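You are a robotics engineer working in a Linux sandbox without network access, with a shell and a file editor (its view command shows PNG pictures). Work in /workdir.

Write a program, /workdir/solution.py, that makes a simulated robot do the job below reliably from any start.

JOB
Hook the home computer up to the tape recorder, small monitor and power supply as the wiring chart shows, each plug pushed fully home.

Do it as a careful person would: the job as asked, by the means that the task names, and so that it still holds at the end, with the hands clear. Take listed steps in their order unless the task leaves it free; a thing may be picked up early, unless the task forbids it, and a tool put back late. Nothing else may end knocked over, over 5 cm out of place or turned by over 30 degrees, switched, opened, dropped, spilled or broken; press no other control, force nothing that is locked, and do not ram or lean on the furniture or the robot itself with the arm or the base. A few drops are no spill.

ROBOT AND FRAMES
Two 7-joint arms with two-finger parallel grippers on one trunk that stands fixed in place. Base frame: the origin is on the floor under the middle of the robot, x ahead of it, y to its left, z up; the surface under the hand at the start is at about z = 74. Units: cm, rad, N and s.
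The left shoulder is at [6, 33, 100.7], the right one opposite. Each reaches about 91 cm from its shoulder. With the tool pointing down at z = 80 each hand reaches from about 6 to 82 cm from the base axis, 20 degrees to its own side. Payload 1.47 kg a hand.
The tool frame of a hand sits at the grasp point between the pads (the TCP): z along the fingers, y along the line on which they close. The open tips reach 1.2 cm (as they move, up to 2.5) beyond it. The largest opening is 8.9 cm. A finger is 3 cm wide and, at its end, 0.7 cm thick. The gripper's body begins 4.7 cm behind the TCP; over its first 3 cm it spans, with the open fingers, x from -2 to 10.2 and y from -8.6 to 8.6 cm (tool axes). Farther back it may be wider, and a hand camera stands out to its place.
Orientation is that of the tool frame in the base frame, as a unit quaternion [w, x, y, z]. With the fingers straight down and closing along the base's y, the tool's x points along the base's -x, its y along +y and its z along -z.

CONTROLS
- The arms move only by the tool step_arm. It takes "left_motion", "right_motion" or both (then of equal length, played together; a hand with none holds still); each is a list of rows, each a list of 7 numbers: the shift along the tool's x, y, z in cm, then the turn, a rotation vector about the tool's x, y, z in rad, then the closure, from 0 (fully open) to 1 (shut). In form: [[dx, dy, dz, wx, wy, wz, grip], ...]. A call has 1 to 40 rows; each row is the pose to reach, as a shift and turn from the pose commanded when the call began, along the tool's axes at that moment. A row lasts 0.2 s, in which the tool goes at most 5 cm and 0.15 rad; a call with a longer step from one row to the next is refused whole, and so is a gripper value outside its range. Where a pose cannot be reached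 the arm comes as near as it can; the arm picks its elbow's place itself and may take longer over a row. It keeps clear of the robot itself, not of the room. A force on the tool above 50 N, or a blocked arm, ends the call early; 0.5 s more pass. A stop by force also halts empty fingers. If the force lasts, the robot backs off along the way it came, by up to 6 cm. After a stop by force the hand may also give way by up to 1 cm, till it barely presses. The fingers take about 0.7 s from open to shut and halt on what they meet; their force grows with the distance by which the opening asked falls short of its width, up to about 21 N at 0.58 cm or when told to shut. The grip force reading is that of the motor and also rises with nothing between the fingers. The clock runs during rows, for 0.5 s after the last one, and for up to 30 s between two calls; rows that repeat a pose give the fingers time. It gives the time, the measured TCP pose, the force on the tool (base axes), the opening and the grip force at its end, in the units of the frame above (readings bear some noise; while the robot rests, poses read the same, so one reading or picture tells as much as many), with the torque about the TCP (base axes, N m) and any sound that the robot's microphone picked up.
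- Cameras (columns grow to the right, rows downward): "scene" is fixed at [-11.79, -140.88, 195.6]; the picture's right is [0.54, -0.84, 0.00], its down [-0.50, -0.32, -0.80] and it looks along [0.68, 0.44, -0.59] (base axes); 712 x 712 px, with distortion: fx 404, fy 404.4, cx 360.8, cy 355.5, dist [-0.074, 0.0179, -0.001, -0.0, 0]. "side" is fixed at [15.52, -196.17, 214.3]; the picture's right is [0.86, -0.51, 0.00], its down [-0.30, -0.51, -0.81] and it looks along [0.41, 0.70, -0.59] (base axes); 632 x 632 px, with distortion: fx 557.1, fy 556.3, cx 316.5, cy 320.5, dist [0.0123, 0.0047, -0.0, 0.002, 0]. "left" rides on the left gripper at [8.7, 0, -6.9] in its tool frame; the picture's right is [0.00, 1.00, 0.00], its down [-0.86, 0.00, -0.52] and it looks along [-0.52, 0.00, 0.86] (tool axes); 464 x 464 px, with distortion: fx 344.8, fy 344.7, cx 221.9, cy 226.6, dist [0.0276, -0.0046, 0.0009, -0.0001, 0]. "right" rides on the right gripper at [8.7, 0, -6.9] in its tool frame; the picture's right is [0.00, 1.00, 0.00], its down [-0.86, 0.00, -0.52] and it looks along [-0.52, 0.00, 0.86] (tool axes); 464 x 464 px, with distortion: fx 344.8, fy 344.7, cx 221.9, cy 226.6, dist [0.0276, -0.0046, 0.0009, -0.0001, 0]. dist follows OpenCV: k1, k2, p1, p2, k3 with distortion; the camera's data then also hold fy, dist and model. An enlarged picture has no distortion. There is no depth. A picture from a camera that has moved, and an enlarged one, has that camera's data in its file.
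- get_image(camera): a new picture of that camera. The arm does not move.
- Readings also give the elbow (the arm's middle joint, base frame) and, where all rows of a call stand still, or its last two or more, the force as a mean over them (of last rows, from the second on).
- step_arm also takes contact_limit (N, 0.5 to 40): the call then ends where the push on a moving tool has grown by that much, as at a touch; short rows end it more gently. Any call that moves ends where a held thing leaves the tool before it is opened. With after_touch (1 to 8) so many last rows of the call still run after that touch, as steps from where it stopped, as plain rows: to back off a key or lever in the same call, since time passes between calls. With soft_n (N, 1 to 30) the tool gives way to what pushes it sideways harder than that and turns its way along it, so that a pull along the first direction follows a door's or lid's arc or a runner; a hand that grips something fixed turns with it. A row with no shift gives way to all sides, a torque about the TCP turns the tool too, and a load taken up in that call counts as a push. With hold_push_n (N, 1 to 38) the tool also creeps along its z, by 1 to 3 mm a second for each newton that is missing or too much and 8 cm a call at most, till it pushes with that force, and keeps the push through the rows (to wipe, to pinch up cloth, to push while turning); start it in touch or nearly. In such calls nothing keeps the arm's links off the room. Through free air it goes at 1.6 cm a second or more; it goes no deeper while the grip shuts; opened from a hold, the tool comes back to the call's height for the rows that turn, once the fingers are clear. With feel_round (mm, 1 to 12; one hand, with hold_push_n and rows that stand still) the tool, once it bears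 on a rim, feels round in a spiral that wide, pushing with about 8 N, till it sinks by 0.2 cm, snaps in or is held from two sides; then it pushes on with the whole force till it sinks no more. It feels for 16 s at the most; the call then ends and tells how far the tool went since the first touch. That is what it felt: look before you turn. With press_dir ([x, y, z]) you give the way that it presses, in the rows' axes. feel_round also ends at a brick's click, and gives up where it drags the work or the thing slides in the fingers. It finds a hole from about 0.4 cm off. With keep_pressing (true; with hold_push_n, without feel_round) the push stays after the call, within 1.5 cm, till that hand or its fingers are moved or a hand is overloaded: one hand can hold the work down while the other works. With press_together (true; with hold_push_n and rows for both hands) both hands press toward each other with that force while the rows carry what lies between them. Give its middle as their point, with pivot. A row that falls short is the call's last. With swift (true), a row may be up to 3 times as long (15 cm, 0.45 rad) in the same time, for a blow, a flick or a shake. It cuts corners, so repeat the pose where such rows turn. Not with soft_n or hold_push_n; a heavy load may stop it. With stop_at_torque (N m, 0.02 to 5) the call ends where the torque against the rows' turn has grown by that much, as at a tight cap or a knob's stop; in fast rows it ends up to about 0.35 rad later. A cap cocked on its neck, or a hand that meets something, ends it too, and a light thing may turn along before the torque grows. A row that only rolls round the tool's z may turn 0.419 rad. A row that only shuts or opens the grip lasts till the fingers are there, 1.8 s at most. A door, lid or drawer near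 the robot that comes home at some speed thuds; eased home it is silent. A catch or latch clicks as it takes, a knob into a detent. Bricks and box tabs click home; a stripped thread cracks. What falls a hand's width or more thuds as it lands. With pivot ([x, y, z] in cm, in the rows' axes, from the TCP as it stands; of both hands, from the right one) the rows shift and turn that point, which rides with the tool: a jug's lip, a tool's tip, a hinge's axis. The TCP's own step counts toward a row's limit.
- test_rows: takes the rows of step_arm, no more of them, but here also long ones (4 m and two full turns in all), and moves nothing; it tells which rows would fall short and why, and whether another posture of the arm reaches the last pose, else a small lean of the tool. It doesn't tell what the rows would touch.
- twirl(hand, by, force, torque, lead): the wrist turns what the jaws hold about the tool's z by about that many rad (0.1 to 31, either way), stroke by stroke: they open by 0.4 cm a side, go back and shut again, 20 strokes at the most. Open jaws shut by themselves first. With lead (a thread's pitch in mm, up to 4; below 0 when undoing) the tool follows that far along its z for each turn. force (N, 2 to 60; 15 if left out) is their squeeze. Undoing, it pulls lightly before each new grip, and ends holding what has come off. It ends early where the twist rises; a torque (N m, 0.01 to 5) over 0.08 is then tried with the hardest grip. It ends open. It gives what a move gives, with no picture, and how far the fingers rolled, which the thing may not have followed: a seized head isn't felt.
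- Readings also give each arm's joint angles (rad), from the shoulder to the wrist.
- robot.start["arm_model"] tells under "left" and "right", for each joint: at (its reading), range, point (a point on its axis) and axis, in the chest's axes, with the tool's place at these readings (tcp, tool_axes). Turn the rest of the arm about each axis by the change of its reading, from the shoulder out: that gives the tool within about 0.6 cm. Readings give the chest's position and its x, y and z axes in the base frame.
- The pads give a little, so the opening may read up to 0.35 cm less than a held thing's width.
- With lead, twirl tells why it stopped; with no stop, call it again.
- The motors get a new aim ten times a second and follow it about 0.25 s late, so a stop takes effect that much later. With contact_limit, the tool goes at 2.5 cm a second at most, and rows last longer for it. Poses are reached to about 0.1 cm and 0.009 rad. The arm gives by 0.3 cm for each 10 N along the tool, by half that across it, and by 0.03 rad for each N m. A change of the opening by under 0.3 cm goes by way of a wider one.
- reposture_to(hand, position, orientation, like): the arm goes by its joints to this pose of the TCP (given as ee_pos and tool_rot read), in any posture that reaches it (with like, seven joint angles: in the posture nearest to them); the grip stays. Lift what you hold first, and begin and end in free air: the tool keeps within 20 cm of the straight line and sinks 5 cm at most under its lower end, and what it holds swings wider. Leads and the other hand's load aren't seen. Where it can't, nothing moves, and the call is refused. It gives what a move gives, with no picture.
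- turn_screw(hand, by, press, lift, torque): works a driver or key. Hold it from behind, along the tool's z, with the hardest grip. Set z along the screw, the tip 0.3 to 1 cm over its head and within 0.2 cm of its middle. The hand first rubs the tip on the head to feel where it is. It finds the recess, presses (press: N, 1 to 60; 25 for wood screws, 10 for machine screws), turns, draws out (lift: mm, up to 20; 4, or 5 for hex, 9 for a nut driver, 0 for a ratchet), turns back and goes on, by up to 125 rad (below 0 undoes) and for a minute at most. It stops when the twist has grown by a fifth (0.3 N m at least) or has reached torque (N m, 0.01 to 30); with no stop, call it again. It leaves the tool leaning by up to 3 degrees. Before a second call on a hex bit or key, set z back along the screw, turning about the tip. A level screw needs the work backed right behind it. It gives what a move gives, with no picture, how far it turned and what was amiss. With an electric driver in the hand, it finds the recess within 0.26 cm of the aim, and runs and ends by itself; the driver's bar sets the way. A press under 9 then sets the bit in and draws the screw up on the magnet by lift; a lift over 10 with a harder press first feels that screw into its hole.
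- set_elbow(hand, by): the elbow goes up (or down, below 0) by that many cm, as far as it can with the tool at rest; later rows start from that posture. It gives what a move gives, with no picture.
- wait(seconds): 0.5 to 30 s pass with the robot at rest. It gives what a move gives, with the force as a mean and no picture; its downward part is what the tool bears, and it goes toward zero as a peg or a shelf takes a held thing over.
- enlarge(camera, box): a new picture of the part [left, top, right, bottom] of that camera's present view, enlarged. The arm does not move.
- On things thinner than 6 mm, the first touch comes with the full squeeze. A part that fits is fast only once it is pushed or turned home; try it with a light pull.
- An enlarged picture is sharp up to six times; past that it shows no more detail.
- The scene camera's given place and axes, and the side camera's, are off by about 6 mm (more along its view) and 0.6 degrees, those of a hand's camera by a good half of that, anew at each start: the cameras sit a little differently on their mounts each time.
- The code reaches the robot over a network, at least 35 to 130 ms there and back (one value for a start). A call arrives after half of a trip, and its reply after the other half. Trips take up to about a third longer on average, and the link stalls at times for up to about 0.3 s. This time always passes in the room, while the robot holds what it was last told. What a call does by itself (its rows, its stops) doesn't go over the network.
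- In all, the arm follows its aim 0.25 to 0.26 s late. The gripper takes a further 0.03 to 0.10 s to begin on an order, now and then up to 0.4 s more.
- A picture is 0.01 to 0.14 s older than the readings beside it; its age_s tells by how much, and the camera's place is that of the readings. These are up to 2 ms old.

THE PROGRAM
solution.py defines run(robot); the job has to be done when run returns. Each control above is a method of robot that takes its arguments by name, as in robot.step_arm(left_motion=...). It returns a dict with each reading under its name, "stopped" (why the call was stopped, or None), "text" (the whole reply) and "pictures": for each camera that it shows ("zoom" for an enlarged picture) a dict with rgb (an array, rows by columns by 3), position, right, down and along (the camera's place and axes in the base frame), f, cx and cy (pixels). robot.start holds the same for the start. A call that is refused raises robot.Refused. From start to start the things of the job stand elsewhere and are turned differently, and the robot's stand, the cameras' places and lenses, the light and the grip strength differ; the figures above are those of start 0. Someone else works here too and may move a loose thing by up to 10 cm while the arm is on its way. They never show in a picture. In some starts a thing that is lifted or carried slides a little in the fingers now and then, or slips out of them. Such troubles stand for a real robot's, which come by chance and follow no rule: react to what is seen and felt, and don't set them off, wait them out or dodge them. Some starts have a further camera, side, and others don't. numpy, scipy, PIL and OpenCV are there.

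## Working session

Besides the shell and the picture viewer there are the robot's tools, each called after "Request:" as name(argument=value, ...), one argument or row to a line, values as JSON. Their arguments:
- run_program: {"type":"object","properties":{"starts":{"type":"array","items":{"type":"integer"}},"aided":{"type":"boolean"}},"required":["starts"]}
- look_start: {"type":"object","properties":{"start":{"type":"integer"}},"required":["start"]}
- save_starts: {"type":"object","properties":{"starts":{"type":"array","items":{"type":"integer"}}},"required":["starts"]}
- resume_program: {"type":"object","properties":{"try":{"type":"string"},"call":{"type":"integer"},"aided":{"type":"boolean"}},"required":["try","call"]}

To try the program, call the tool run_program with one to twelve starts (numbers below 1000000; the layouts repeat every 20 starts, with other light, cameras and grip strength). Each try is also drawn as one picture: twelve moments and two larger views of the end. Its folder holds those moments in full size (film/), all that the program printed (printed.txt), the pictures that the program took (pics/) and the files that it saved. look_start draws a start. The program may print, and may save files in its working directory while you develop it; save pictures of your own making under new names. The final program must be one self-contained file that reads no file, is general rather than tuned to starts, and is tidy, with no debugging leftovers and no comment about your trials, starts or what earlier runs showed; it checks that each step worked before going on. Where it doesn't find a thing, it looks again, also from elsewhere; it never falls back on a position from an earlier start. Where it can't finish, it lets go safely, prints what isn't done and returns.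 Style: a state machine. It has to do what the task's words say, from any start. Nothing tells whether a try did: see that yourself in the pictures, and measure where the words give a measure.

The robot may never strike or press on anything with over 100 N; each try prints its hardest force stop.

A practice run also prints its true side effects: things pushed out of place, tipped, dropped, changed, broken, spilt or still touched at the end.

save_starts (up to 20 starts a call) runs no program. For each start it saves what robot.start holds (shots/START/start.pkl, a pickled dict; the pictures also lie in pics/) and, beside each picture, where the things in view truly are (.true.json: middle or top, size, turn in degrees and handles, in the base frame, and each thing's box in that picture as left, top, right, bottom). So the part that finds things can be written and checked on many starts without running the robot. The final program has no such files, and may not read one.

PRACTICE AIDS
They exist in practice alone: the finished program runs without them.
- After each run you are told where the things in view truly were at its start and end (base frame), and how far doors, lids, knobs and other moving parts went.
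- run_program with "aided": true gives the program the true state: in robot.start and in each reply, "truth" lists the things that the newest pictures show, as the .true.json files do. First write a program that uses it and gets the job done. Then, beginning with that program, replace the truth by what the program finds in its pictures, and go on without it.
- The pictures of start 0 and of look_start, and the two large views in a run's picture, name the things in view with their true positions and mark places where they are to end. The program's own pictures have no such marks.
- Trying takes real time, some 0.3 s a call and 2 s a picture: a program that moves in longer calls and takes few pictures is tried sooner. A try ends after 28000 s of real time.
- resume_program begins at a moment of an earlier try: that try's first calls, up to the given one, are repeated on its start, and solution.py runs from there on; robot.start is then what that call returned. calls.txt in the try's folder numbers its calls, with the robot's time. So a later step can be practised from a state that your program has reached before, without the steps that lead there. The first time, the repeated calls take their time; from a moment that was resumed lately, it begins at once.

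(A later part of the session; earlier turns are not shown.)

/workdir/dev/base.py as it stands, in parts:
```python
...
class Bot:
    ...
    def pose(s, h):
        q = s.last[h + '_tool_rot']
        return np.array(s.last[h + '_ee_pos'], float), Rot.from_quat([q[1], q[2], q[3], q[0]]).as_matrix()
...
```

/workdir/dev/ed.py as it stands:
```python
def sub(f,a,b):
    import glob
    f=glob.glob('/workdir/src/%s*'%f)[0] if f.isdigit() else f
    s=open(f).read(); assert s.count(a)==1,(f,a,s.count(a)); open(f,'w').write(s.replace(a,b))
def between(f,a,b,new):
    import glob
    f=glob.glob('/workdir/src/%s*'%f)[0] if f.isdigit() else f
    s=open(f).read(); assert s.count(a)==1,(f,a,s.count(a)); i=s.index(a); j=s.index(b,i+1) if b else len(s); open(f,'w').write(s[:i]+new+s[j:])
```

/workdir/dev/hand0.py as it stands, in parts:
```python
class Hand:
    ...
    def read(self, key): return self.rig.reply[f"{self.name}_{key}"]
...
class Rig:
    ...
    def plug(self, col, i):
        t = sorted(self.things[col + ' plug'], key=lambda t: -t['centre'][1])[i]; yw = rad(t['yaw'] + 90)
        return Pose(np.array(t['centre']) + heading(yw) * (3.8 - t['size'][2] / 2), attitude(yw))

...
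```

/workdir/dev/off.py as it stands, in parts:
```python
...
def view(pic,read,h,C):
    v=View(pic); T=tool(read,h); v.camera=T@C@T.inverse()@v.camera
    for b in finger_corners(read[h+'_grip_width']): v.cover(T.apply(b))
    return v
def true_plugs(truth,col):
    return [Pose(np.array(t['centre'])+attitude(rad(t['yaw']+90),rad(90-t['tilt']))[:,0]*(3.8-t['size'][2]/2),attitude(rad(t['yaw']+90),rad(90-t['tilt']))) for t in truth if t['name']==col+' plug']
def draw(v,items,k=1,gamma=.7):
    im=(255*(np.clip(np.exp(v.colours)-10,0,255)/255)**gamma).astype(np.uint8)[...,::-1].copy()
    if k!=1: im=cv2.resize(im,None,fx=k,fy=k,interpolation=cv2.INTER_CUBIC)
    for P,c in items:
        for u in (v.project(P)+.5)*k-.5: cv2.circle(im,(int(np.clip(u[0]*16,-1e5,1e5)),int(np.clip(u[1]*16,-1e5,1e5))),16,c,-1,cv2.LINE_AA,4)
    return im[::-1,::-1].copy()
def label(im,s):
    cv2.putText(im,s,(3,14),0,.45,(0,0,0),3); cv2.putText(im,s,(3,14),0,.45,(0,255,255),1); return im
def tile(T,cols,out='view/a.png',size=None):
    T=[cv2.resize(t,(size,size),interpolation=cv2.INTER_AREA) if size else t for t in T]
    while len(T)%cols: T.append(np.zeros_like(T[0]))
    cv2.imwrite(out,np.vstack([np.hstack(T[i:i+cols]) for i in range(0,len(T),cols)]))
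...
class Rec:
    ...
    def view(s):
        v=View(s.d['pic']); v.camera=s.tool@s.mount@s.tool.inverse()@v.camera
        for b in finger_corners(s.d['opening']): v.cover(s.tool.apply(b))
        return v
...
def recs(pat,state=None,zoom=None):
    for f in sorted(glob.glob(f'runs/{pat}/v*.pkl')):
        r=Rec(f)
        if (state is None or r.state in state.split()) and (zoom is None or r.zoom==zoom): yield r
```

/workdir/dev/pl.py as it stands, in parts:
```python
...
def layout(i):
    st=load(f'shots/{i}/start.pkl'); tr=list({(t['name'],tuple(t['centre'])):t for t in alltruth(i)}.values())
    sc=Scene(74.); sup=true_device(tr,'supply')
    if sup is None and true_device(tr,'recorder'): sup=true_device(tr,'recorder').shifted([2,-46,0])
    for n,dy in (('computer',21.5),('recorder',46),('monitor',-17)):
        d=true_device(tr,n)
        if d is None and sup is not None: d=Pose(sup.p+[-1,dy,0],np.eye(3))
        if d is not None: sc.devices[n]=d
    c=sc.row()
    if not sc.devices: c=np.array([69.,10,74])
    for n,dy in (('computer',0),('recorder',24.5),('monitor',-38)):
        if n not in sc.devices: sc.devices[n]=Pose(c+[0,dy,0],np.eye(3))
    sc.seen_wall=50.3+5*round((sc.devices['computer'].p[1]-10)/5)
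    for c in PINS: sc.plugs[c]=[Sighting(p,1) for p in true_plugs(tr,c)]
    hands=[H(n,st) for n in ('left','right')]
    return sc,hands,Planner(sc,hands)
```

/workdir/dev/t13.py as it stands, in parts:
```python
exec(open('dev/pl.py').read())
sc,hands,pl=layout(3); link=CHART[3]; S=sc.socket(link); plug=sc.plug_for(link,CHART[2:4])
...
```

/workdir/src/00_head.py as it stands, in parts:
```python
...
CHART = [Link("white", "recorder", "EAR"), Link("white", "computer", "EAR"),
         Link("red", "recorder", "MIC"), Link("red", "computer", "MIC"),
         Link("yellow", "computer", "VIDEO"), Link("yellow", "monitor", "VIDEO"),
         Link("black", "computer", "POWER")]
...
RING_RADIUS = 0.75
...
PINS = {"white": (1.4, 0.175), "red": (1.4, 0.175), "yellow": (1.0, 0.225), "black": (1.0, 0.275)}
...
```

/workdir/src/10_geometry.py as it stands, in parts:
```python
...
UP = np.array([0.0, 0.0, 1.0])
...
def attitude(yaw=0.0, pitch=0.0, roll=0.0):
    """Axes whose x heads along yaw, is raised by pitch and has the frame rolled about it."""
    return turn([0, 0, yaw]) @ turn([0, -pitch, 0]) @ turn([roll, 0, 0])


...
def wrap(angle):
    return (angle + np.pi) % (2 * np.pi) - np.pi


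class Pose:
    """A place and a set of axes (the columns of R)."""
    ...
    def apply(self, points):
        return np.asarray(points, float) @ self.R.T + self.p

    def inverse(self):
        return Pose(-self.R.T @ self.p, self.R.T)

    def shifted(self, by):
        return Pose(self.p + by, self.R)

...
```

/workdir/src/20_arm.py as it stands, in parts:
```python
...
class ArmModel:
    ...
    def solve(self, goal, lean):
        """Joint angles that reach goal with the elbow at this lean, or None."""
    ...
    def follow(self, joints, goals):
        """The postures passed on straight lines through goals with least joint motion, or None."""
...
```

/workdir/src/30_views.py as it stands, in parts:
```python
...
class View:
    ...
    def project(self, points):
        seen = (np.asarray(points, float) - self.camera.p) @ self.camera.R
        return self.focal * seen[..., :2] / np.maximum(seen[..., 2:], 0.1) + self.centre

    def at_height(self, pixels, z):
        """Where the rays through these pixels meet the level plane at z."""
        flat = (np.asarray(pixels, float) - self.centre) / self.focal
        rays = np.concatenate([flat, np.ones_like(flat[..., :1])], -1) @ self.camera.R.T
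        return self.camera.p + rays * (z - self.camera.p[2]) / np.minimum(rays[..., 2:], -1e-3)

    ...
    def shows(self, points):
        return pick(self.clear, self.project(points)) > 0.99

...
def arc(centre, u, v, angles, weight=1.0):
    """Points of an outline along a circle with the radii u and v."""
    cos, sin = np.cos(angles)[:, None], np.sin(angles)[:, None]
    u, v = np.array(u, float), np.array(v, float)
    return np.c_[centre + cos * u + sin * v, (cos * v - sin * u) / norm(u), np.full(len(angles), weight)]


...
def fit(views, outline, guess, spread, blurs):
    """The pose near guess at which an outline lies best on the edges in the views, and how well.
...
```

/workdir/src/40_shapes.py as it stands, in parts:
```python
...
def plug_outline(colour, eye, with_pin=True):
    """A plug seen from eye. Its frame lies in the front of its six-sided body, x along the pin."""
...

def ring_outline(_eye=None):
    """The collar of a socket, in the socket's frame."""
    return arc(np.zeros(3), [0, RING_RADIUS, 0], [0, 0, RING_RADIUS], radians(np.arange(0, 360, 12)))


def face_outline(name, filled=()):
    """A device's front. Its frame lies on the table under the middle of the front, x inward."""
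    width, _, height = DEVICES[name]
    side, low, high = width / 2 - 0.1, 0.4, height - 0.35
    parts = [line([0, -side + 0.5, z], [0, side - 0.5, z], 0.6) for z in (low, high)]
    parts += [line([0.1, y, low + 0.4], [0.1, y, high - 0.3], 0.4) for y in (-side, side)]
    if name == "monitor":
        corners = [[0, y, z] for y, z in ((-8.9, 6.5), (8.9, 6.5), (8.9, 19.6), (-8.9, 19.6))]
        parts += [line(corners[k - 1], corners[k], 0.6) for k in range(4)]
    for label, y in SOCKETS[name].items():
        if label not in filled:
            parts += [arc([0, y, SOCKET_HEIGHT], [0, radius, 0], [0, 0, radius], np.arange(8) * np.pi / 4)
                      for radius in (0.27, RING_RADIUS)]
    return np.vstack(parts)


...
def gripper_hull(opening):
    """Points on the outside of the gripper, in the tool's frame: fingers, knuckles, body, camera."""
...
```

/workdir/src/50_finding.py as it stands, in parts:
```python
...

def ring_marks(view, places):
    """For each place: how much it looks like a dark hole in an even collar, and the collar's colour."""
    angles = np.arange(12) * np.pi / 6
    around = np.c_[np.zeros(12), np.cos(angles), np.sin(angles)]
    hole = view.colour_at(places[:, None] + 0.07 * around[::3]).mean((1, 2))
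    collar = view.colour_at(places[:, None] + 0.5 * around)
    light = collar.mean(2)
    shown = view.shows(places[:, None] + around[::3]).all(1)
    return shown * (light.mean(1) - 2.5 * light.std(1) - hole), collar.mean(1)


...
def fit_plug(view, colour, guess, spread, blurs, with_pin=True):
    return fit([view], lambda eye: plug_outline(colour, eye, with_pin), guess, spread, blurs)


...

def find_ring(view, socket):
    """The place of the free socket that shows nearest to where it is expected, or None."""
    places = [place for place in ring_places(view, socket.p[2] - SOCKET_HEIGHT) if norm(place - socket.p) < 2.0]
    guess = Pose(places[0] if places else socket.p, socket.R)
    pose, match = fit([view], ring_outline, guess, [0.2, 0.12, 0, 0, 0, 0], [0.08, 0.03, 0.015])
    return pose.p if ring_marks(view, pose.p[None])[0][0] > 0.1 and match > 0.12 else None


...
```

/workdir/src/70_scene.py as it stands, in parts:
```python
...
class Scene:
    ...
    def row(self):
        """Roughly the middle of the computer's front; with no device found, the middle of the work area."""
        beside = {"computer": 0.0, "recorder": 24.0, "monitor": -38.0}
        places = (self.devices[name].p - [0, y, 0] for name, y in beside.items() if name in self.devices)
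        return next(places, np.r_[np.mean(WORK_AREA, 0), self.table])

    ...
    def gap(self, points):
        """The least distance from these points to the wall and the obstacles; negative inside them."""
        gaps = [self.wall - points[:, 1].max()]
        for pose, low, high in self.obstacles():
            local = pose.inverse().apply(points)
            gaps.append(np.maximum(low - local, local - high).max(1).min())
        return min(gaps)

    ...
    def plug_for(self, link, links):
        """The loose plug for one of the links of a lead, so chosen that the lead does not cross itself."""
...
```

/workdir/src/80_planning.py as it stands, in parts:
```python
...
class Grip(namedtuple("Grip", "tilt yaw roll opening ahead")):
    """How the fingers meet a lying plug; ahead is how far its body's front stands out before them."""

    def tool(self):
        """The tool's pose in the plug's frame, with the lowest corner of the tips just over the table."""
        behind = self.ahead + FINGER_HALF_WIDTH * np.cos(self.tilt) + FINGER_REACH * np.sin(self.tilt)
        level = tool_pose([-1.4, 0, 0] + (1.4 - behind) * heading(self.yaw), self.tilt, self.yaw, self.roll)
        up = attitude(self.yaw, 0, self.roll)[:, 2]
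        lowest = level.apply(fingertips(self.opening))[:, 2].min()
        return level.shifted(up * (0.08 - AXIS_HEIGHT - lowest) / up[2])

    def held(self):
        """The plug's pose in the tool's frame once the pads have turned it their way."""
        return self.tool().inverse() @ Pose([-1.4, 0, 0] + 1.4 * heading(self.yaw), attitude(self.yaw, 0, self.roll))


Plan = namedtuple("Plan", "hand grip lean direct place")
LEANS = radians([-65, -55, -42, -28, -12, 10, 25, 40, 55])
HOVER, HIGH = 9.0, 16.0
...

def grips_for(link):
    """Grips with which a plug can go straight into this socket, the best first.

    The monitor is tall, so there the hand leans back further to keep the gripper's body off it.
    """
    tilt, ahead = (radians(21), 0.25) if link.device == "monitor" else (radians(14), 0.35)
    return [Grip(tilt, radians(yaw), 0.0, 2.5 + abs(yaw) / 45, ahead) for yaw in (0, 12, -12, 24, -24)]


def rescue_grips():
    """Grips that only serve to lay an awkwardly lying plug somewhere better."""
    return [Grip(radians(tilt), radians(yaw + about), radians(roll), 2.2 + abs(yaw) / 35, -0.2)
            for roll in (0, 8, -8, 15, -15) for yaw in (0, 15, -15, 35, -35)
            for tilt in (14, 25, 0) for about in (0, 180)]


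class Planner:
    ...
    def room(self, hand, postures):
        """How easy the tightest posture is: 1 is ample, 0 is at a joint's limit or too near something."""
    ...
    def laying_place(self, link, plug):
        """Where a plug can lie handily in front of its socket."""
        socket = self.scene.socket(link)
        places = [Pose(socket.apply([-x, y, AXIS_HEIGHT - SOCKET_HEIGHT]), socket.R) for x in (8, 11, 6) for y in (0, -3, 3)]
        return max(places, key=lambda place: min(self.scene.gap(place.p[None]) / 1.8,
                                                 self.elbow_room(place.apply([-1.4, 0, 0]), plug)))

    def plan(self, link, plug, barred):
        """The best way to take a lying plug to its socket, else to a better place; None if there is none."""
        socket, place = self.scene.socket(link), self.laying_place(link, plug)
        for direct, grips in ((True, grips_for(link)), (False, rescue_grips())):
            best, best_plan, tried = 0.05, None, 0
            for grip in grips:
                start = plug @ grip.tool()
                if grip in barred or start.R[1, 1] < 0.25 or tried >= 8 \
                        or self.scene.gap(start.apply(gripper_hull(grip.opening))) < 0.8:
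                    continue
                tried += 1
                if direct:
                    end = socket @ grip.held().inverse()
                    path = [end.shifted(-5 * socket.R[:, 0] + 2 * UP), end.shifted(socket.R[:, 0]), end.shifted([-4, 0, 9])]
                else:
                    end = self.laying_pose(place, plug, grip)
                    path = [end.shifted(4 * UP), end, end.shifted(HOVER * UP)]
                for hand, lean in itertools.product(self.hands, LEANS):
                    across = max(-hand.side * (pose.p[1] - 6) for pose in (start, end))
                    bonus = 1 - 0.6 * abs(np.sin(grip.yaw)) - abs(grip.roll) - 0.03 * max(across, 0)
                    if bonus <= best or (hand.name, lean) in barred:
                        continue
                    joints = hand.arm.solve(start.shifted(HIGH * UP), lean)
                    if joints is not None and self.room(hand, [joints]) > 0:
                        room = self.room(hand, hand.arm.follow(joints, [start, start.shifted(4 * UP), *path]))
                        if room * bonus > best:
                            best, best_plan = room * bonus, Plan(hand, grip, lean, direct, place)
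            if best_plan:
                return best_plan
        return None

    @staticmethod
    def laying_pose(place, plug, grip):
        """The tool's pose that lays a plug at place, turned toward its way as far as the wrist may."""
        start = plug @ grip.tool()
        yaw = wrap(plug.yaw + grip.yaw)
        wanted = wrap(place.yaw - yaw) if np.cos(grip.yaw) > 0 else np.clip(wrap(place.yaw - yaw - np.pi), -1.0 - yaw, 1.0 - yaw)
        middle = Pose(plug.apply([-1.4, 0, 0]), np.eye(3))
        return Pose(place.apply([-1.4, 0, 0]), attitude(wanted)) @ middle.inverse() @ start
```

```bash
cd /workdir && python3 - <<'EOF'
exec(open('dev/ed.py').read())
sub('80','LEANS = radians([-65, -55, -42, -28, -12, 10, 25, 40, 55])','LEANS = radians([-65, -55, -42, -28, -12, 10, 25, 40])')
between('80','def grips_for(link):','def rescue_grips','''def grips_for(link):
    """Grips with which a plug can go straight into this socket.

    Upright fingers hold most of the plug. The monitor is tall, so there the hand has to lean back
    to keep the gripper's body off it.
    """
    tilts, ahead = ((21,), 0.25) if link.device == "monitor" else ((6, 13, 20), 0.35)
    return [Grip(radians(tilt), radians(yaw), 0.0, 2.5 + abs(yaw) / 45, ahead)
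            for yaw in (0, 12, -12, 24, -24) for tilt in tilts]


''')
between('80','    def plan(self, link, plug, barred):','    @staticmethod','''    def plan(self, link, plug, barred):
        """The best way to take a lying plug to its socket, else to a better place; None if there is none."""
        socket, place = self.scene.socket(link), self.laying_place(link, plug)
        for direct, grips in ((True, grips_for(link)), (False, rescue_grips())):
            grips = [grip for grip in grips if grip not in barred and self.fits(plug @ grip.tool(), grip)]
            best, best_plan = 0.1, None
            for grip in sorted(grips, key=Grip.merit, reverse=True)[:15]:
                start = plug @ grip.tool()
                if direct:
                    end = socket @ grip.held().inverse()
                    path = [end.shifted(-5 * socket.R[:, 0] + 2 * UP), end.shifted(socket.R[:, 0]), end.shifted([-4, 0, 9])]
                else:
                    end = self.laying_pose(place, plug, grip)
                    path = [end.shifted(4 * UP), end, end.shifted(HOVER * UP)]
                for hand, lean in itertools.product(self.hands, LEANS):
                    across = max(0, *(-hand.side * (pose.p[1] - 6) for pose in (start, end)))
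                    merit = grip.merit() - 0.02 * across
                    if merit <= best or (hand.name, lean) in barred:
                        continue
                    joints = hand.arm.solve(start.shifted(HIGH * UP), lean)
                    if joints is None or self.room(hand, [joints]) < 0:
                        continue
                    merit -= 0.02 * norm(joints - hand.joints)
                    merit *= min(1.0, 2 * self.room(hand, hand.arm.follow(joints, [start, start.shifted(4 * UP), *path])))
                    if merit > best:
                        best, best_plan = merit, Plan(hand, grip, lean, direct, place)
            if best_plan:
                return best_plan
        return None

    def fits(self, tool, grip):
        """Whether the gripper is clear of things at this pose, with its camera on the robot's side."""
        return tool.R[1, 1] > 0.25 and self.scene.gap(tool.apply(gripper_hull(grip.opening))) > 0.8

''')
sub('80','''    def tool(self):''','''    def merit(self):
        """Less than 1 by as much as the fingers are askew."""
        return 1 - 0.6 * abs(np.sin(self.yaw)) - 0.8 * abs(self.tilt - 0.1) - abs(self.roll)

    def tool(self):''')
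EOF
cat > dev/t12.py <<'EOF'
exec(open('dev/pl.py').read())
for i in range(20):
    sc,hands,pl=layout(i); row=[]; t0=time.time()
    for k,link in enumerate(CHART):
        links=[l for l in CHART if l.colour==link.colour]; plug=sc.plug_for(link,links)
        p=pl.plan(link,plug,set())
        if p is None: row.append('NONE'); continue
        g=p.grip; h=p.hand; S=sc.socket(link); start=plug@g.tool(); end=S@g.held().inverse()
        Q=h.arm.follow(h.arm.solve(start.shifted(HIGH*UP),p.lean),[start,start.shifted(4*UP),end.shifted(-5*S.R[:,0]+2*UP),end.shifted(S.R[:,0]),end.shifted([-4,0,9])] if p.direct else [start])
        row.append('%s%s%d t%d y%d r%d %.1f'%('' if p.direct else '*',h.name[0],round(np.degrees(p.lean)),*np.degrees(g[:3]).round(),pl.room(h,Q))); h.joints=Q[-1]
    print('%2d'%i,'x%.0f'%sc.devices['computer'].p[0],'|'.join('%-18s'%r.replace(' y0','').replace(' r0','') for r in row),'%.0fs'%(time.time()-t0))
EOF
python3 dev/t12.py
```

```text
 0 x70 l-55 t6 0.6       |l-42 t6 y-12 0.5  |l-42 t6 1.0       |l-55 t13 0.4      |r-12 t13 0.5      |r10 t21 1.0       |r-12 t6 0.5        12s
 1 x58 l-42 t6 1.0       |l-55 t6 0.8       |l-65 t6 1.0       |r10 t6 0.6        |r10 t6 0.7        |r-12 t21 1.0      |r-55 t6 0.5        5s
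 2 x50 l-65 t6 1.0       |l-65 t6 0.9       |l-55 t6 1.0       |l-12 t6 0.7       |l-12 t6 0.7       |r-55 t21 y-12 0.5 |r10 t13 0.8        6s
 3 x69 l-42 t6 0.5       |l-55 t6 y-12 0.6  |l-65 t6 0.5       |l-55 t13 y-24 0.5 |r10 t13 0.6       |r40 t21 1.0       |r-12 t6 0.5        14s
 4 x59 l-42 t6 0.8       |l-65 t6 0.5       |*l-55 t0 r8 1.0   |l-65 t6 0.5       |r40 t6 0.6        |r10 t21 0.7       |r10 t6 0.9         6s
 5 x70 l-55 t6 0.7       |l-42 t6 0.6       |l-42 t6 1.0       |l-55 t13 y12 0.5  |r10 t13 0.5       |r40 t21 1.0       |r10 t6 0.5         12s
 6 x68 l-55 t6 0.7       |l-55 t6 0.6       |l-55 t6 0.8       |l-55 t20 y-12 0.4 |r25 t13 0.7       |r-12 t21 1.0      |r-12 t6 0.4        14s
 7 x49 l-65 t6 0.8       |l-65 t6 y-12 0.6  |l-55 t6 1.0       |l-65 t6 0.5       |r25 t6 0.5        |r-42 t21 0.6      |r-65 t6 0.5        5s
 8 x49 l-55 t6 0.7       |l-65 t6 y-12 0.6  |l-55 t6 1.0       |l-12 t6 0.6       |l-12 t6 y12 0.8   |r-42 t21 0.6      |r-42 t6 0.6        5s
 9 x67 l-55 t6 0.8       |l-55 t6 0.7       |l-65 t6 0.5       |l-55 t13 y-24 0.5 |r10 t6 0.5        |r-12 t21 0.7      |r10 t6 0.5         13s
10 x69 l-55 t6 0.6       |l-42 t6 0.6       |l-42 t6 1.0       |l-55 t13 y-12 0.5 |r10 t13 0.7       |r40 t21 0.9       |r10 t6 0.5         15s
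11 x69 l-55 t6 0.8       |l-55 t6 y-12 0.6  |l-55 t6 0.9       |l-55 t13 y-24 0.5 |r25 t13 0.5       |r-28 t21 1.0      |r-12 t6 0.5        18s
12 x50 l-55 t6 1.0       |l-65 t6 0.7       |l-42 t6 1.0       |l-65 t6 0.5       |r25 t6 0.7        |r25 t21 0.5       |r10 t13 0.8        6s
13 x59 l-28 t6 1.0       |l-42 t6 0.7       |l-42 t6 1.0       |l-55 t6 y-12 0.6  |l-12 t6 0.6       |r10 t21 1.0       |r10 t6 0.7         5s
14 x52 l-65 t6 0.8       |l-65 t6 y-12 0.4  |l-55 t6 1.0       |l-65 t6 0.6       |r10 t13 1.0       |r-55 t21 1.0      |r-42 t6 0.5        9s
15 x59 l-55 t6 0.7       |l-55 t6 y-12 0.6  |l-42 t6 1.0       |l-55 t6 1.0       |l-55 t6 0.6       |r10 t21 1.0       |NONE               4s
16 x50 l-42 t6 0.9       |l-55 t6 0.8       |l-55 t6 1.0       |l-12 t6 0.5       |l-28 t6 0.7       |r-12 t21 1.0      |l-12 t6 1.0        4s
17 x55 l-55 t6 1.0       |l-65 t6 1.0       |l-65 t6 1.0       |l-12 t6 0.7       |l-12 t6 0.7       |r-12 t21 1.0      |r10 t6 0.9         4s
18 x55 l-65 t6 1.0       |l-65 t6 0.7       |l-55 t6 1.0       |l-65 t6 y-12 0.6  |l-12 t6 0.7       |r-55 t21 1.0      |r10 t6 0.6         5s
19 x55 l-42 t6 1.0       |l-55 t6 0.8       |l-42 t6 1.0       |l-65 t6 0.5       |r25 t6 0.8        |r10 t21 0.6       |r-55 t6 0.7        6s
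```

```bash
cd /workdir && python3 - <<'EOF'
exec(open('dev/ed.py').read())
between('50','def find_ring(view, socket):',None,'''def refit_plug(view, colour, guess, spread, rolls=(0,), with_pin=True):
    """A close fit from several starts, since shadows and the plug's own edges make false matches."""
    starts = [guess @ Pose([x, 0, 0], attitude(roll=radians(roll))) for x in (-0.35, 0, 0.35) for roll in rolls]
    fits = [fit_plug(view, colour, start, spread, [0.04, 0.02], with_pin) for start in starts]
    return max(fits, key=lambda found: found[1])


def gripped_plug(view, colour, guess, rolls):
    """The pose of a plug between the fingers. The squeeze may have rolled, turned and tipped it."""
    return refit_plug(view, colour, guess, [0.12, 0.1, 0, 0.04, 0.03, 0.1], rolls)


def find_socket(view, socket, colour):
    """The place of the free socket for this colour's pin near where it is expected, or None."""
    spots = socket.apply([[x, y, 0] for x in np.arange(-1.2, 1.3, 0.08) for y in np.arange(-0.8, 0.85, 0.08)])
    marks = ring_marks(view, spots, 0.3)[0]
    if marks.max() < 0.1:
        return None
    guess = Pose(spots[marks > 0.8 * marks.max()].mean(0), socket.R)
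    fits = {radius: fit([view], lambda eye: ring_outline(radius), guess, [0.1, 0.06, 0, 0, 0, 0], [0.04, 0.015])
            for radius in {radius for _, radius in PINS.values()}}
    radius = max(fits, key=lambda radius: fits[radius][1])
    pose, match = fits[radius]
    return pose.p if radius == PINS[colour][1] and match > 0.25 else None


def seated_plug(view, socket, colour):
    """The pose of the plug that sticks in a socket, home or not, or None."""
    spots = socket.apply([[x, y, 0] for x in np.arange(-0.4, 0.5, 0.1) for y in np.arange(-0.4, 0.5, 0.1)])
    if ring_marks(view, spots, 0.3)[0].max() > 0.25:
        return None
    pose, match = refit_plug(view, colour, socket.shifted(-0.3 * socket.R[:, 0]), [0.15, 0.12, 0, 0.02, 0, 0.1],
                             (-20, 0, 20), with_pin=False)
    return pose if match > 0.17 else None
''')
sub('50','''def ring_marks(view, places):''','''def ring_marks(view, places, clear_within=1.0):''')
sub('50','shown = view.shows(places[:, None] + around[::3]).all(1)','shown = view.shows(places[:, None] + clear_within * around[::3]).all(1)')
between('40','def ring_outline','def face_outline','''def ring_outline(pin_radius):
    """The hole and the collar of a socket, in the socket's frame."""
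    return np.vstack([arc(np.zeros(3), [0, radius, 0], [0, 0, radius], radians(np.arange(0, 360, 12)))
                      for radius in (pin_radius + 0.045, RING_RADIUS)])


''')
EOF
cat > dev/t14.py <<'EOF'
exec(open('dev/off.py').read())
for r in recs('008*','aim'):
    v=r.view(); S=r.socket(); T=r.socket(True); t=time.time()
    p=find_socket(v,S,r.link.colour)
    spots = S.apply([[x, y, 0] for x in np.arange(-1.2, 1.3, 0.08) for y in np.arange(-0.8, 0.85, 0.08)]); m=ring_marks(v,spots,.3)[0]
    g=Pose(spots[m>.8*m.max()].mean(0),S.R)
    print(r.name,r.link.colour[:3],r.link.device[:3],'mark %.2f'%m.max(),p is not None and T.inverse().apply(p),np.array([fit([v],lambda e:ring_outline(q),g,[.1,.06,0,0,0,0],[.04,.015])[1] for q in (.175,.225,.275)]))
EOF
python3 dev/t14.py
```

```text
008/015 whi rec mark 1.39 [ 0.08 -0.01  0.  ] [0.72 0.56 0.54]
008/025 whi rec mark 1.37 [ 0.09 -0.01  0.  ] [0.72 0.56 0.52]
008/031 whi rec mark 1.32 [ 0.13 -0.02  0.  ] [0.71 0.57 0.55]
008/037 whi rec mark 1.28 [0.1 0.  0. ] [0.72 0.53 0.55]
008/043 whi com mark 1.33 [ 0.07 -0.01  0.  ] [0.51 0.33 0.36]
008/049 whi com mark 1.30 [ 0.05 -0.01  0.  ] [0.52 0.34 0.36]
008/055 whi com mark 1.22 [ 0.06 -0.03  0.  ] [0.53 0.39 0.36]
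008/061 whi com mark 1.27 [ 0.08 -0.01  0.  ] [0.53 0.39 0.38]
008/067 whi com mark 0.90 False [0.26 0.56 0.36]
008/073 red rec mark 1.30 [ 0.15 -0.04  0.  ] [0.71 0.55 0.56]
008/079 red rec mark 1.28 [ 0.1  -0.01  0.  ] [0.72 0.57 0.54]
008/085 red rec mark 1.29 [ 0.1  -0.01  0.  ] [0.71 0.55 0.53]
008/096 red com mark 0.89 [ 0.07 -0.    0.  ] [0.51 0.32 0.36]
008/106 red com mark 1.31 [0.07 0.   0.  ] [0.53 0.37 0.36]
008/112 red com mark 1.28 [ 0.1  -0.02  0.  ] [0.51 0.36 0.36]
008/121 yel com mark 0.94 [0.01 0.01 0.  ] [0.28 0.56 0.32]
008/127 yel com mark 0.93 [ 0.04 -0.01  0.  ] [0.28 0.55 0.34]
008/133 yel com mark 1.02 [0.04 0.01 0.  ] [0.29 0.56 0.35]
008/139 yel com mark 1.00 [0.05 0.01 0.  ] [0.26 0.55 0.35]
008/163 whi com mark 0.85 [ 0.17 -0.06  0.  ] [0.5  0.38 0.36]
008/169 whi com mark 0.89 False [0.26 0.55 0.35]
008/179 whi com mark 1.04 [ 0.18 -0.09  0.  ] [0.5  0.37 0.37]
008/185 whi com mark 1.05 [ 0.15 -0.03  0.  ] [0.5  0.34 0.36]
008/192 red rec mark 1.32 [ 0.12 -0.06  0.  ] [0.72 0.56 0.54]
008/198 red rec mark 1.34 [ 0.12 -0.05  0.  ] [0.72 0.56 0.56]
008/204 red rec mark 1.37 [ 0.15 -0.04  0.  ] [0.7  0.55 0.55]
008/210 red rec mark 1.30 [ 0.13 -0.04  0.  ] [0.7  0.56 0.54]
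008/217 red com mark 0.91 [ 0.17 -0.04  0.  ] [0.49 0.35 0.36]
008/223 red com mark 1.10 [ 0.1  -0.04  0.  ] [0.52 0.38 0.37]
008/229 red com mark 1.13 False [0.27 0.57 0.35]
008/268 bla com mark 1.04 [0.02 0.   0.  ] [0.2  0.24 0.56]
008/274 bla com mark 0.94 [0.02 0.01 0.  ] [0.21 0.22 0.55]
008/280 bla com mark 1.18 [0.05 0.02 0.  ] [0.24 0.27 0.54]
008/286 bla com mark 1.30 False [0.29 0.55 0.34]
008/292 bla com mark 1.14 [ 0.12 -0.04  0.  ] [0.25 0.23 0.53]
008/298 bla com mark 1.18 False [0.32 0.56 0.35]
008/304 bla com mark 1.33 False [0.3  0.57 0.36]
008/310 bla com mark 1.08 [ 0.12 -0.03  0.  ] [0.23 0.24 0.53]
008/320 bla com mark 1.18 False [0.29 0.55 0.34]
```

```bash
cd /workdir && cat > dev/t15.py <<'EOF'
exec(open('dev/off.py').read())
R=[r for r in recs(sys.argv[1],'aim grasp',True) if r.d['opening']<1.7]
def roll(P): return np.arctan2(P.R[2,1],P.R[2,2])
ref=None
for r in R:
    v=r.view(); c=r.link.colour; P=r.tool@r.held; T=min(true_plugs(r.truth,c),key=lambda t:norm(t.p-P.p)); t=time.time()
    if r.state=='grasp':
        F,m=gripped_plug(v,c,P,(-20,0,20))
        mid=F.apply([-1.4,0,0]); z=74+.7*np.cos(abs(wrap(6*roll(F))/6)-np.pi/6)
        F=F.shifted(v.at_height(v.project(mid),z)-mid); ref=r.tool.inverse()@F
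        tip=[PINS[c][0],0,0]
        print('\n'+r.name,c[:3],r.d['opening'],'m%.2f'%m,'roll %3.0f pitch %4.1f/%2.0f'%(np.degrees(roll(F)),np.degrees(F.pitch),np.degrees(T.pitch)),'tip',T.inverse().apply(F.apply(tip)),'yaw %4.1f'%np.degrees(wrap(F.yaw-T.yaw)),end=' | ')
    else:
        G=r.tool@ref; F,m=gripped_plug(v,c,G,(0,))
        print('m%.2f'%m,'shift',G.inverse().apply(F.p),'rear %.2f'%norm(G.apply([-2.8,0,0])-F.apply([-2.8,0,0])),'dp %4.1f'%np.degrees(F.pitch-G.pitch),'tip',T.inverse().apply(G.apply(tip)),end='')
EOF
time python3 dev/t15.py '008*'
```

```text
008/013 whi 1.45 m0.28 roll  -2 pitch  1.2/ 0 tip [1.35 0.03 0.08] yaw  0.1 | m0.38 shift [0.01 0.05 0.  ] rear 0.08 dp  0.2 tip [ 1.36 -0.02  0.05]
008/019 whi 1.43 m0.29 roll  -1 pitch  1.1/ 0 tip [1.41 0.03 0.07] yaw  0.2 | 
008/023 whi 1.41 m0.29 roll  -2 pitch  1.4/ 0 tip [ 1.39 -0.07  0.09] yaw -0.3 | m0.36 shift [-0.32  0.04  0.  ] rear 0.35 dp  2.1 tip [1.39 0.04 0.5 ]
008/029 whi 1.44 m0.28 roll   1 pitch  1.6/ 0 tip [1.38 0.03 0.09] yaw -0.8 | m0.36 shift [ 0.06 -0.01  0.  ] rear 0.08 dp  0.5 tip [1.37 0.01 0.09]
008/035 whi 1.44 m0.30 roll  -3 pitch  1.5/ 0 tip [1.46 0.03 0.1 ] yaw -0.3 | m0.39 shift [-0.06  0.03  0.  ] rear 0.08 dp  0.4 tip [ 1.41 -0.03  0.05]
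008/041 whi 1.43 m0.27 roll   3 pitch  1.4/ 0 tip [ 1.36 -0.04  0.09] yaw -0.7 | m0.35 shift [ 0.01 -0.01  0.  ] rear 0.05 dp -0.3 tip [1.41 0.04 0.03]
008/047 whi 1.45 m0.26 roll   1 pitch  1.4/ 0 tip [ 1.45 -0.01  0.08] yaw  0.1 | m0.35 shift [-0.1   0.02  0.  ] rear 0.11 dp  0.6 tip [ 1.5  -0.03  0.02]
008/053 whi 1.34 m0.29 roll -11 pitch  1.3/ 0 tip [1.48 0.01 0.02] yaw -0.3 | m0.36 shift [-0.13  0.01  0.  ] rear 0.14 dp  0.1 tip [ 1.5  -0.02  0.05]
008/059 whi 1.35 m0.27 roll -11 pitch  1.2/ 0 tip [ 1.4  -0.01  0.02] yaw -0.9 | m0.38 shift [-0.07  0.04 -0.  ] rear 0.08 dp  0.3 tip [ 1.45 -0.09  0.12]
008/065 whi 1.36 m0.26 roll  10 pitch  1.8/ 0 tip [1.44 0.04 0.04] yaw -0.3 | m0.36 shift [-0.03 -0.01  0.  ] rear 0.04 dp  0.2 tip [1.42 0.   0.07]
008/071 red 1.46 m0.34 roll   0 pitch  1.5/ 0 tip [ 1.43 -0.03  0.08] yaw  0.5 | m0.41 shift [ 0.05 -0.05  0.  ] rear 0.07 dp  0.6 tip [ 1.44 -0.    0.05]
008/077 red 1.44 m0.32 roll   3 pitch  1.5/ 0 tip [1.35 0.04 0.1 ] yaw -0.8 | m0.43 shift [ 0.04 -0.02  0.  ] rear 0.05 dp -0.4 tip [1.34 0.   0.1 ]
008/083 red 1.44 m0.32 roll   1 pitch  1.9/ 0 tip [ 1.43 -0.04  0.11] yaw -0.1 | m0.33 shift [-0.08  0.08  0.  ] rear 0.16 dp  2.8 tip [ 1.43 -0.04  0.18]
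008/089 red 1.42 m0.32 roll   3 pitch  1.7/ 0 tip [1.45 0.05 0.11] yaw  0.4 | 
008/094 red 1.35 m0.29 roll -40 pitch -0.2/ 0 tip [ 1.16  0.24 -0.02] yaw  2.5 | m0.38 shift [-0.04 -0.26  0.  ] rear 0.15 dp  1.1 tip [1.19 0.23 0.09]
008/100 red 1.36 m0.33 roll  10 pitch  1.8/ 0 tip [ 1.37 -0.03  0.05] yaw -1.0 | 
008/104 red 1.26 m0.25 roll  32 pitch -3.4/ 8 tip [ 1.6  -0.21 -0.76] yaw -4.6 | m0.31 shift [ 0.13 -0.08  0.  ] rear 0.20 dp  2.0 tip [ 1.62 -0.11 -0.64]
008/110 red 1.36 m0.33 roll -11 pitch  0.9/ 0 tip [ 1.43 -0.07  0.  ] yaw -0.1 | m0.37 shift [0.   0.02 0.  ] rear 0.04 dp  0.7 tip [ 1.39 -0.04  0.04]
008/119 yel 1.33 m0.25 roll -13 pitch -2.3/-1 tip [ 0.72 -0.23  0.01] yaw -3.1 | m0.35 shift [0.36 0.1  0.  ] rear 0.44 dp  4.5 tip [ 0.72 -0.23  0.01]
008/125 yel 1.36 m0.30 roll  16 pitch  1.6/ 0 tip [0.95 0.2  0.05] yaw  1.9 | m0.41 shift [-0.   -0.11  0.  ] rear 0.06 dp  0.5 tip [0.96 0.13 0.1 ]
008/131 yel 1.33 m0.33 roll -15 pitch  2.3/ 1 tip [ 1.01 -0.05  0.03] yaw -0.6 | m0.41 shift [0.   0.01 0.  ] rear 0.02 dp -0.4 tip [ 1.08  0.01 -0.06]
008/137 yel 1.38 m0.34 roll -15 pitch  1.7/ 0 tip [ 0.97 -0.07  0.05] yaw -1.8 | m0.42 shift [0.13 0.02 0.  ] rear 0.15 dp  1.3 tip [ 0.96 -0.07  0.05]
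008/161 whi 1.28 m0.21 roll -25 pitch -1.9/-3 tip [ 1.39  0.07 -0.16] yaw  1.0 | m0.19 shift [ 0.7  -0.04  0.  ] rear 0.74 dp -2.6 tip [ 1.3   0.06 -0.18]
008/167 whi 1.34 m0.29 roll  16 pitch  1.8/ 0 tip [ 1.47 -0.06  0.07] yaw -1.2 | m0.35 shift [-0.03  0.01 -0.  ] rear 0.05 dp  0.4 tip [ 1.5  -0.06  0.11]
008/173 whi 1.42 m0.22 roll   9 pitch  2.8/ 1 tip [1.   0.24 0.05] yaw  3.9 | 
008/177 whi 1.41 m0.27 roll   3 pitch  1.5/ 0 tip [ 1.44 -0.04  0.09] yaw -1.1 | m0.34 shift [ 0.08 -0.04  0.  ] rear 0.11 dp -0.4 tip [ 1.33 -0.04  0.03]
008/183 whi 1.45 m0.30 roll  -4 pitch  0.5/ 0 tip [ 1.38 -0.07  0.06] yaw  0.2 | m0.35 shift [0.05 0.09 0.  ] rear 0.14 dp  1.0 tip [ 1.42 -0.08  0.07]
008/190 red 1.35 m0.29 roll -41 pitch  1.1/-2 tip [1.34 0.19 0.13] yaw  2.7 | m0.42 shift [-0.07 -0.2   0.  ] rear 0.10 dp  1.3 tip [1.3  0.13 0.16]
008/196 red 1.42 m0.32 roll   2 pitch  1.8/ 0 tip [ 1.44 -0.02  0.11] yaw -0.0 | m0.41 shift [-0.01  0.    0.  ] rear 0.02 dp -0.2 tip [ 1.44 -0.07  0.02]
008/202 red 1.43 m0.32 roll  -6 pitch  1.8/ 0 tip [ 1.4  -0.07  0.13] yaw -0.0 | m0.44 shift [-0.    0.03  0.  ] rear 0.05 dp -0.2 tip [ 1.33 -0.07  0.13]
008/208 red 1.42 m0.31 roll  -7 pitch  2.0/ 0 tip [ 1.46 -0.05  0.14] yaw -0.4 | m0.42 shift [-0.06  0.01  0.  ] rear 0.07 dp -0.4 tip [1.45 0.   0.11]
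008/215 red 1.36 m0.29 roll   9 pitch  2.5/ 0 tip [1.46 0.02 0.08] yaw -0.4 | m0.38 shift [-0.    0.03  0.  ] rear 0.05 dp -0.8 tip [ 1.34 -0.05  0.06]
008/221 red 1.31 m0.33 roll  23 pitch  0.8/ 1 tip [ 1.5   0.01 -0.02] yaw -0.5 | m0.35 shift [-0.04 -0.05  0.  ] rear 0.11 dp  1.5 tip [1.52 0.06 0.01]
008/227 red 1.25 m0.29 roll -29 pitch  2.0/-1 tip [1.5  0.08 0.15] yaw -0.1 | m0.35 shift [-0.21 -0.09  0.  ] rear 0.23 dp -0.4 tip [1.55 0.05 0.06]
008/266 bla 1.44 m0.35 roll   2 pitch  0.0/ 0 tip [1.03 0.04 0.02] yaw  0.0 | m0.41 shift [ 0.08 -0.   -0.  ] rear 0.17 dp  3.1 tip [ 1.07 -0.02  0.04]
008/272 bla 1.37 m0.37 roll -10 pitch -0.3/ 0 tip [ 1.06 -0.01 -0.06] yaw -1.8 | m0.37 shift [ 0.04 -0.02  0.  ] rear 0.16 dp  3.0 tip [ 1.06  0.01 -0.08]
008/278 bla 1.43 m0.37 roll   2 pitch  3.0/-1 tip [0.99 0.05 0.18] yaw  0.4 | m0.40 shift [ 0.06 -0.    0.  ] rear 0.06 dp  0.2 tip [ 1.03 -0.01  0.13]
008/284 bla 1.43 m0.38 roll   0 pitch  2.8/-1 tip [1.07 0.01 0.17] yaw -0.6 | m0.40 shift [-0.01  0.01  0.  ] rear 0.02 dp  0.2 tip [ 1.06 -0.04  0.14]
008/290 bla 1.43 m0.39 roll  -0 pitch  2.1/ 0 tip [1.01 0.03 0.1 ] yaw  0.1 | m0.39 shift [-0.01 -0.02  0.  ] rear 0.02 dp -0.0 tip [ 1.03 -0.02  0.13]
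008/296 bla 1.44 m0.36 roll   2 pitch  0.1/ 0 tip [1.03 0.06 0.02] yaw  0.2 | m0.40 shift [ 0.   -0.02  0.  ] rear 0.12 dp  2.4 tip [ 1.12 -0.04 -0.01]
008/302 bla 1.47 m0.38 roll  -0 pitch  2.1/ 0 tip [ 1.05 -0.05  0.09] yaw -0.1 | m0.40 shift [-0.02 -0.   -0.  ] rear 0.04 dp -0.0 tip [ 1.11 -0.04  0.02]
008/308 bla 1.43 m0.36 roll   3 pitch  0.7/ 0 tip [1.02 0.08 0.05] yaw  1.4 | m0.38 shift [ 0.14 -0.04  0.  ] rear 0.16 dp  1.6 tip [ 1.03  0.11 -0.02]
008/314 bla 1.41 m0.38 roll   2 pitch  1.8/ 0 tip [1.   0.06 0.09] yaw  0.1 | 
008/318 bla 1.43 m0.34 roll  -0 pitch  0.1/ 0 tip [1.03 0.02 0.01] yaw  0.5 | m0.40 shift [ 0.09 -0.02  0.  ] rear 0.16 dp  2.8 tip [ 1.11  0.03 -0.06]
real	1m18.745s
user	1m0.231s
sys	0m16.923s
```

```bash
cd /workdir && cat > dev/t16.py <<'EOF'
exec(open('dev/off.py').read())
T=[]
for n in (70,71,73,118,119,94,289,290):
    r=Rec('runs/008_start0/v%03d.pkl'%n); v=r.view(); c=r.link.colour
    P=r.tool@r.held if r.d['opening']<1.7 else r.plug
    P=min(true_plugs(r.truth,c),key=lambda t:norm(t.p-P.p))
    P,m=refit_plug(v,c,P,[.1,.06,0,.02,0,0 if n not in (119,94) else .1],(0,) if n not in (119,94) else (-20,-10,10,20))
    E=plug_outline(c,P.inverse().apply(v.camera.p))[:,:3]
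    im=draw(v,[(P.apply(E),(0,255,0))],k=2,gamma=.55); u=(927-2*v.project(P.apply([-1.5,0,0]))).astype(int)
    im=cv2.copyMakeBorder(im,400,400,400,400,0)[u[1]+400-330:u[1]+400+330,u[0]+400-200:u[0]+400+200]
    T.append(label(im.copy(),r.name+' %.2f'%m))
tile(T,4)
EOF
python3 dev/t16.py
```

```text
(no output)
```

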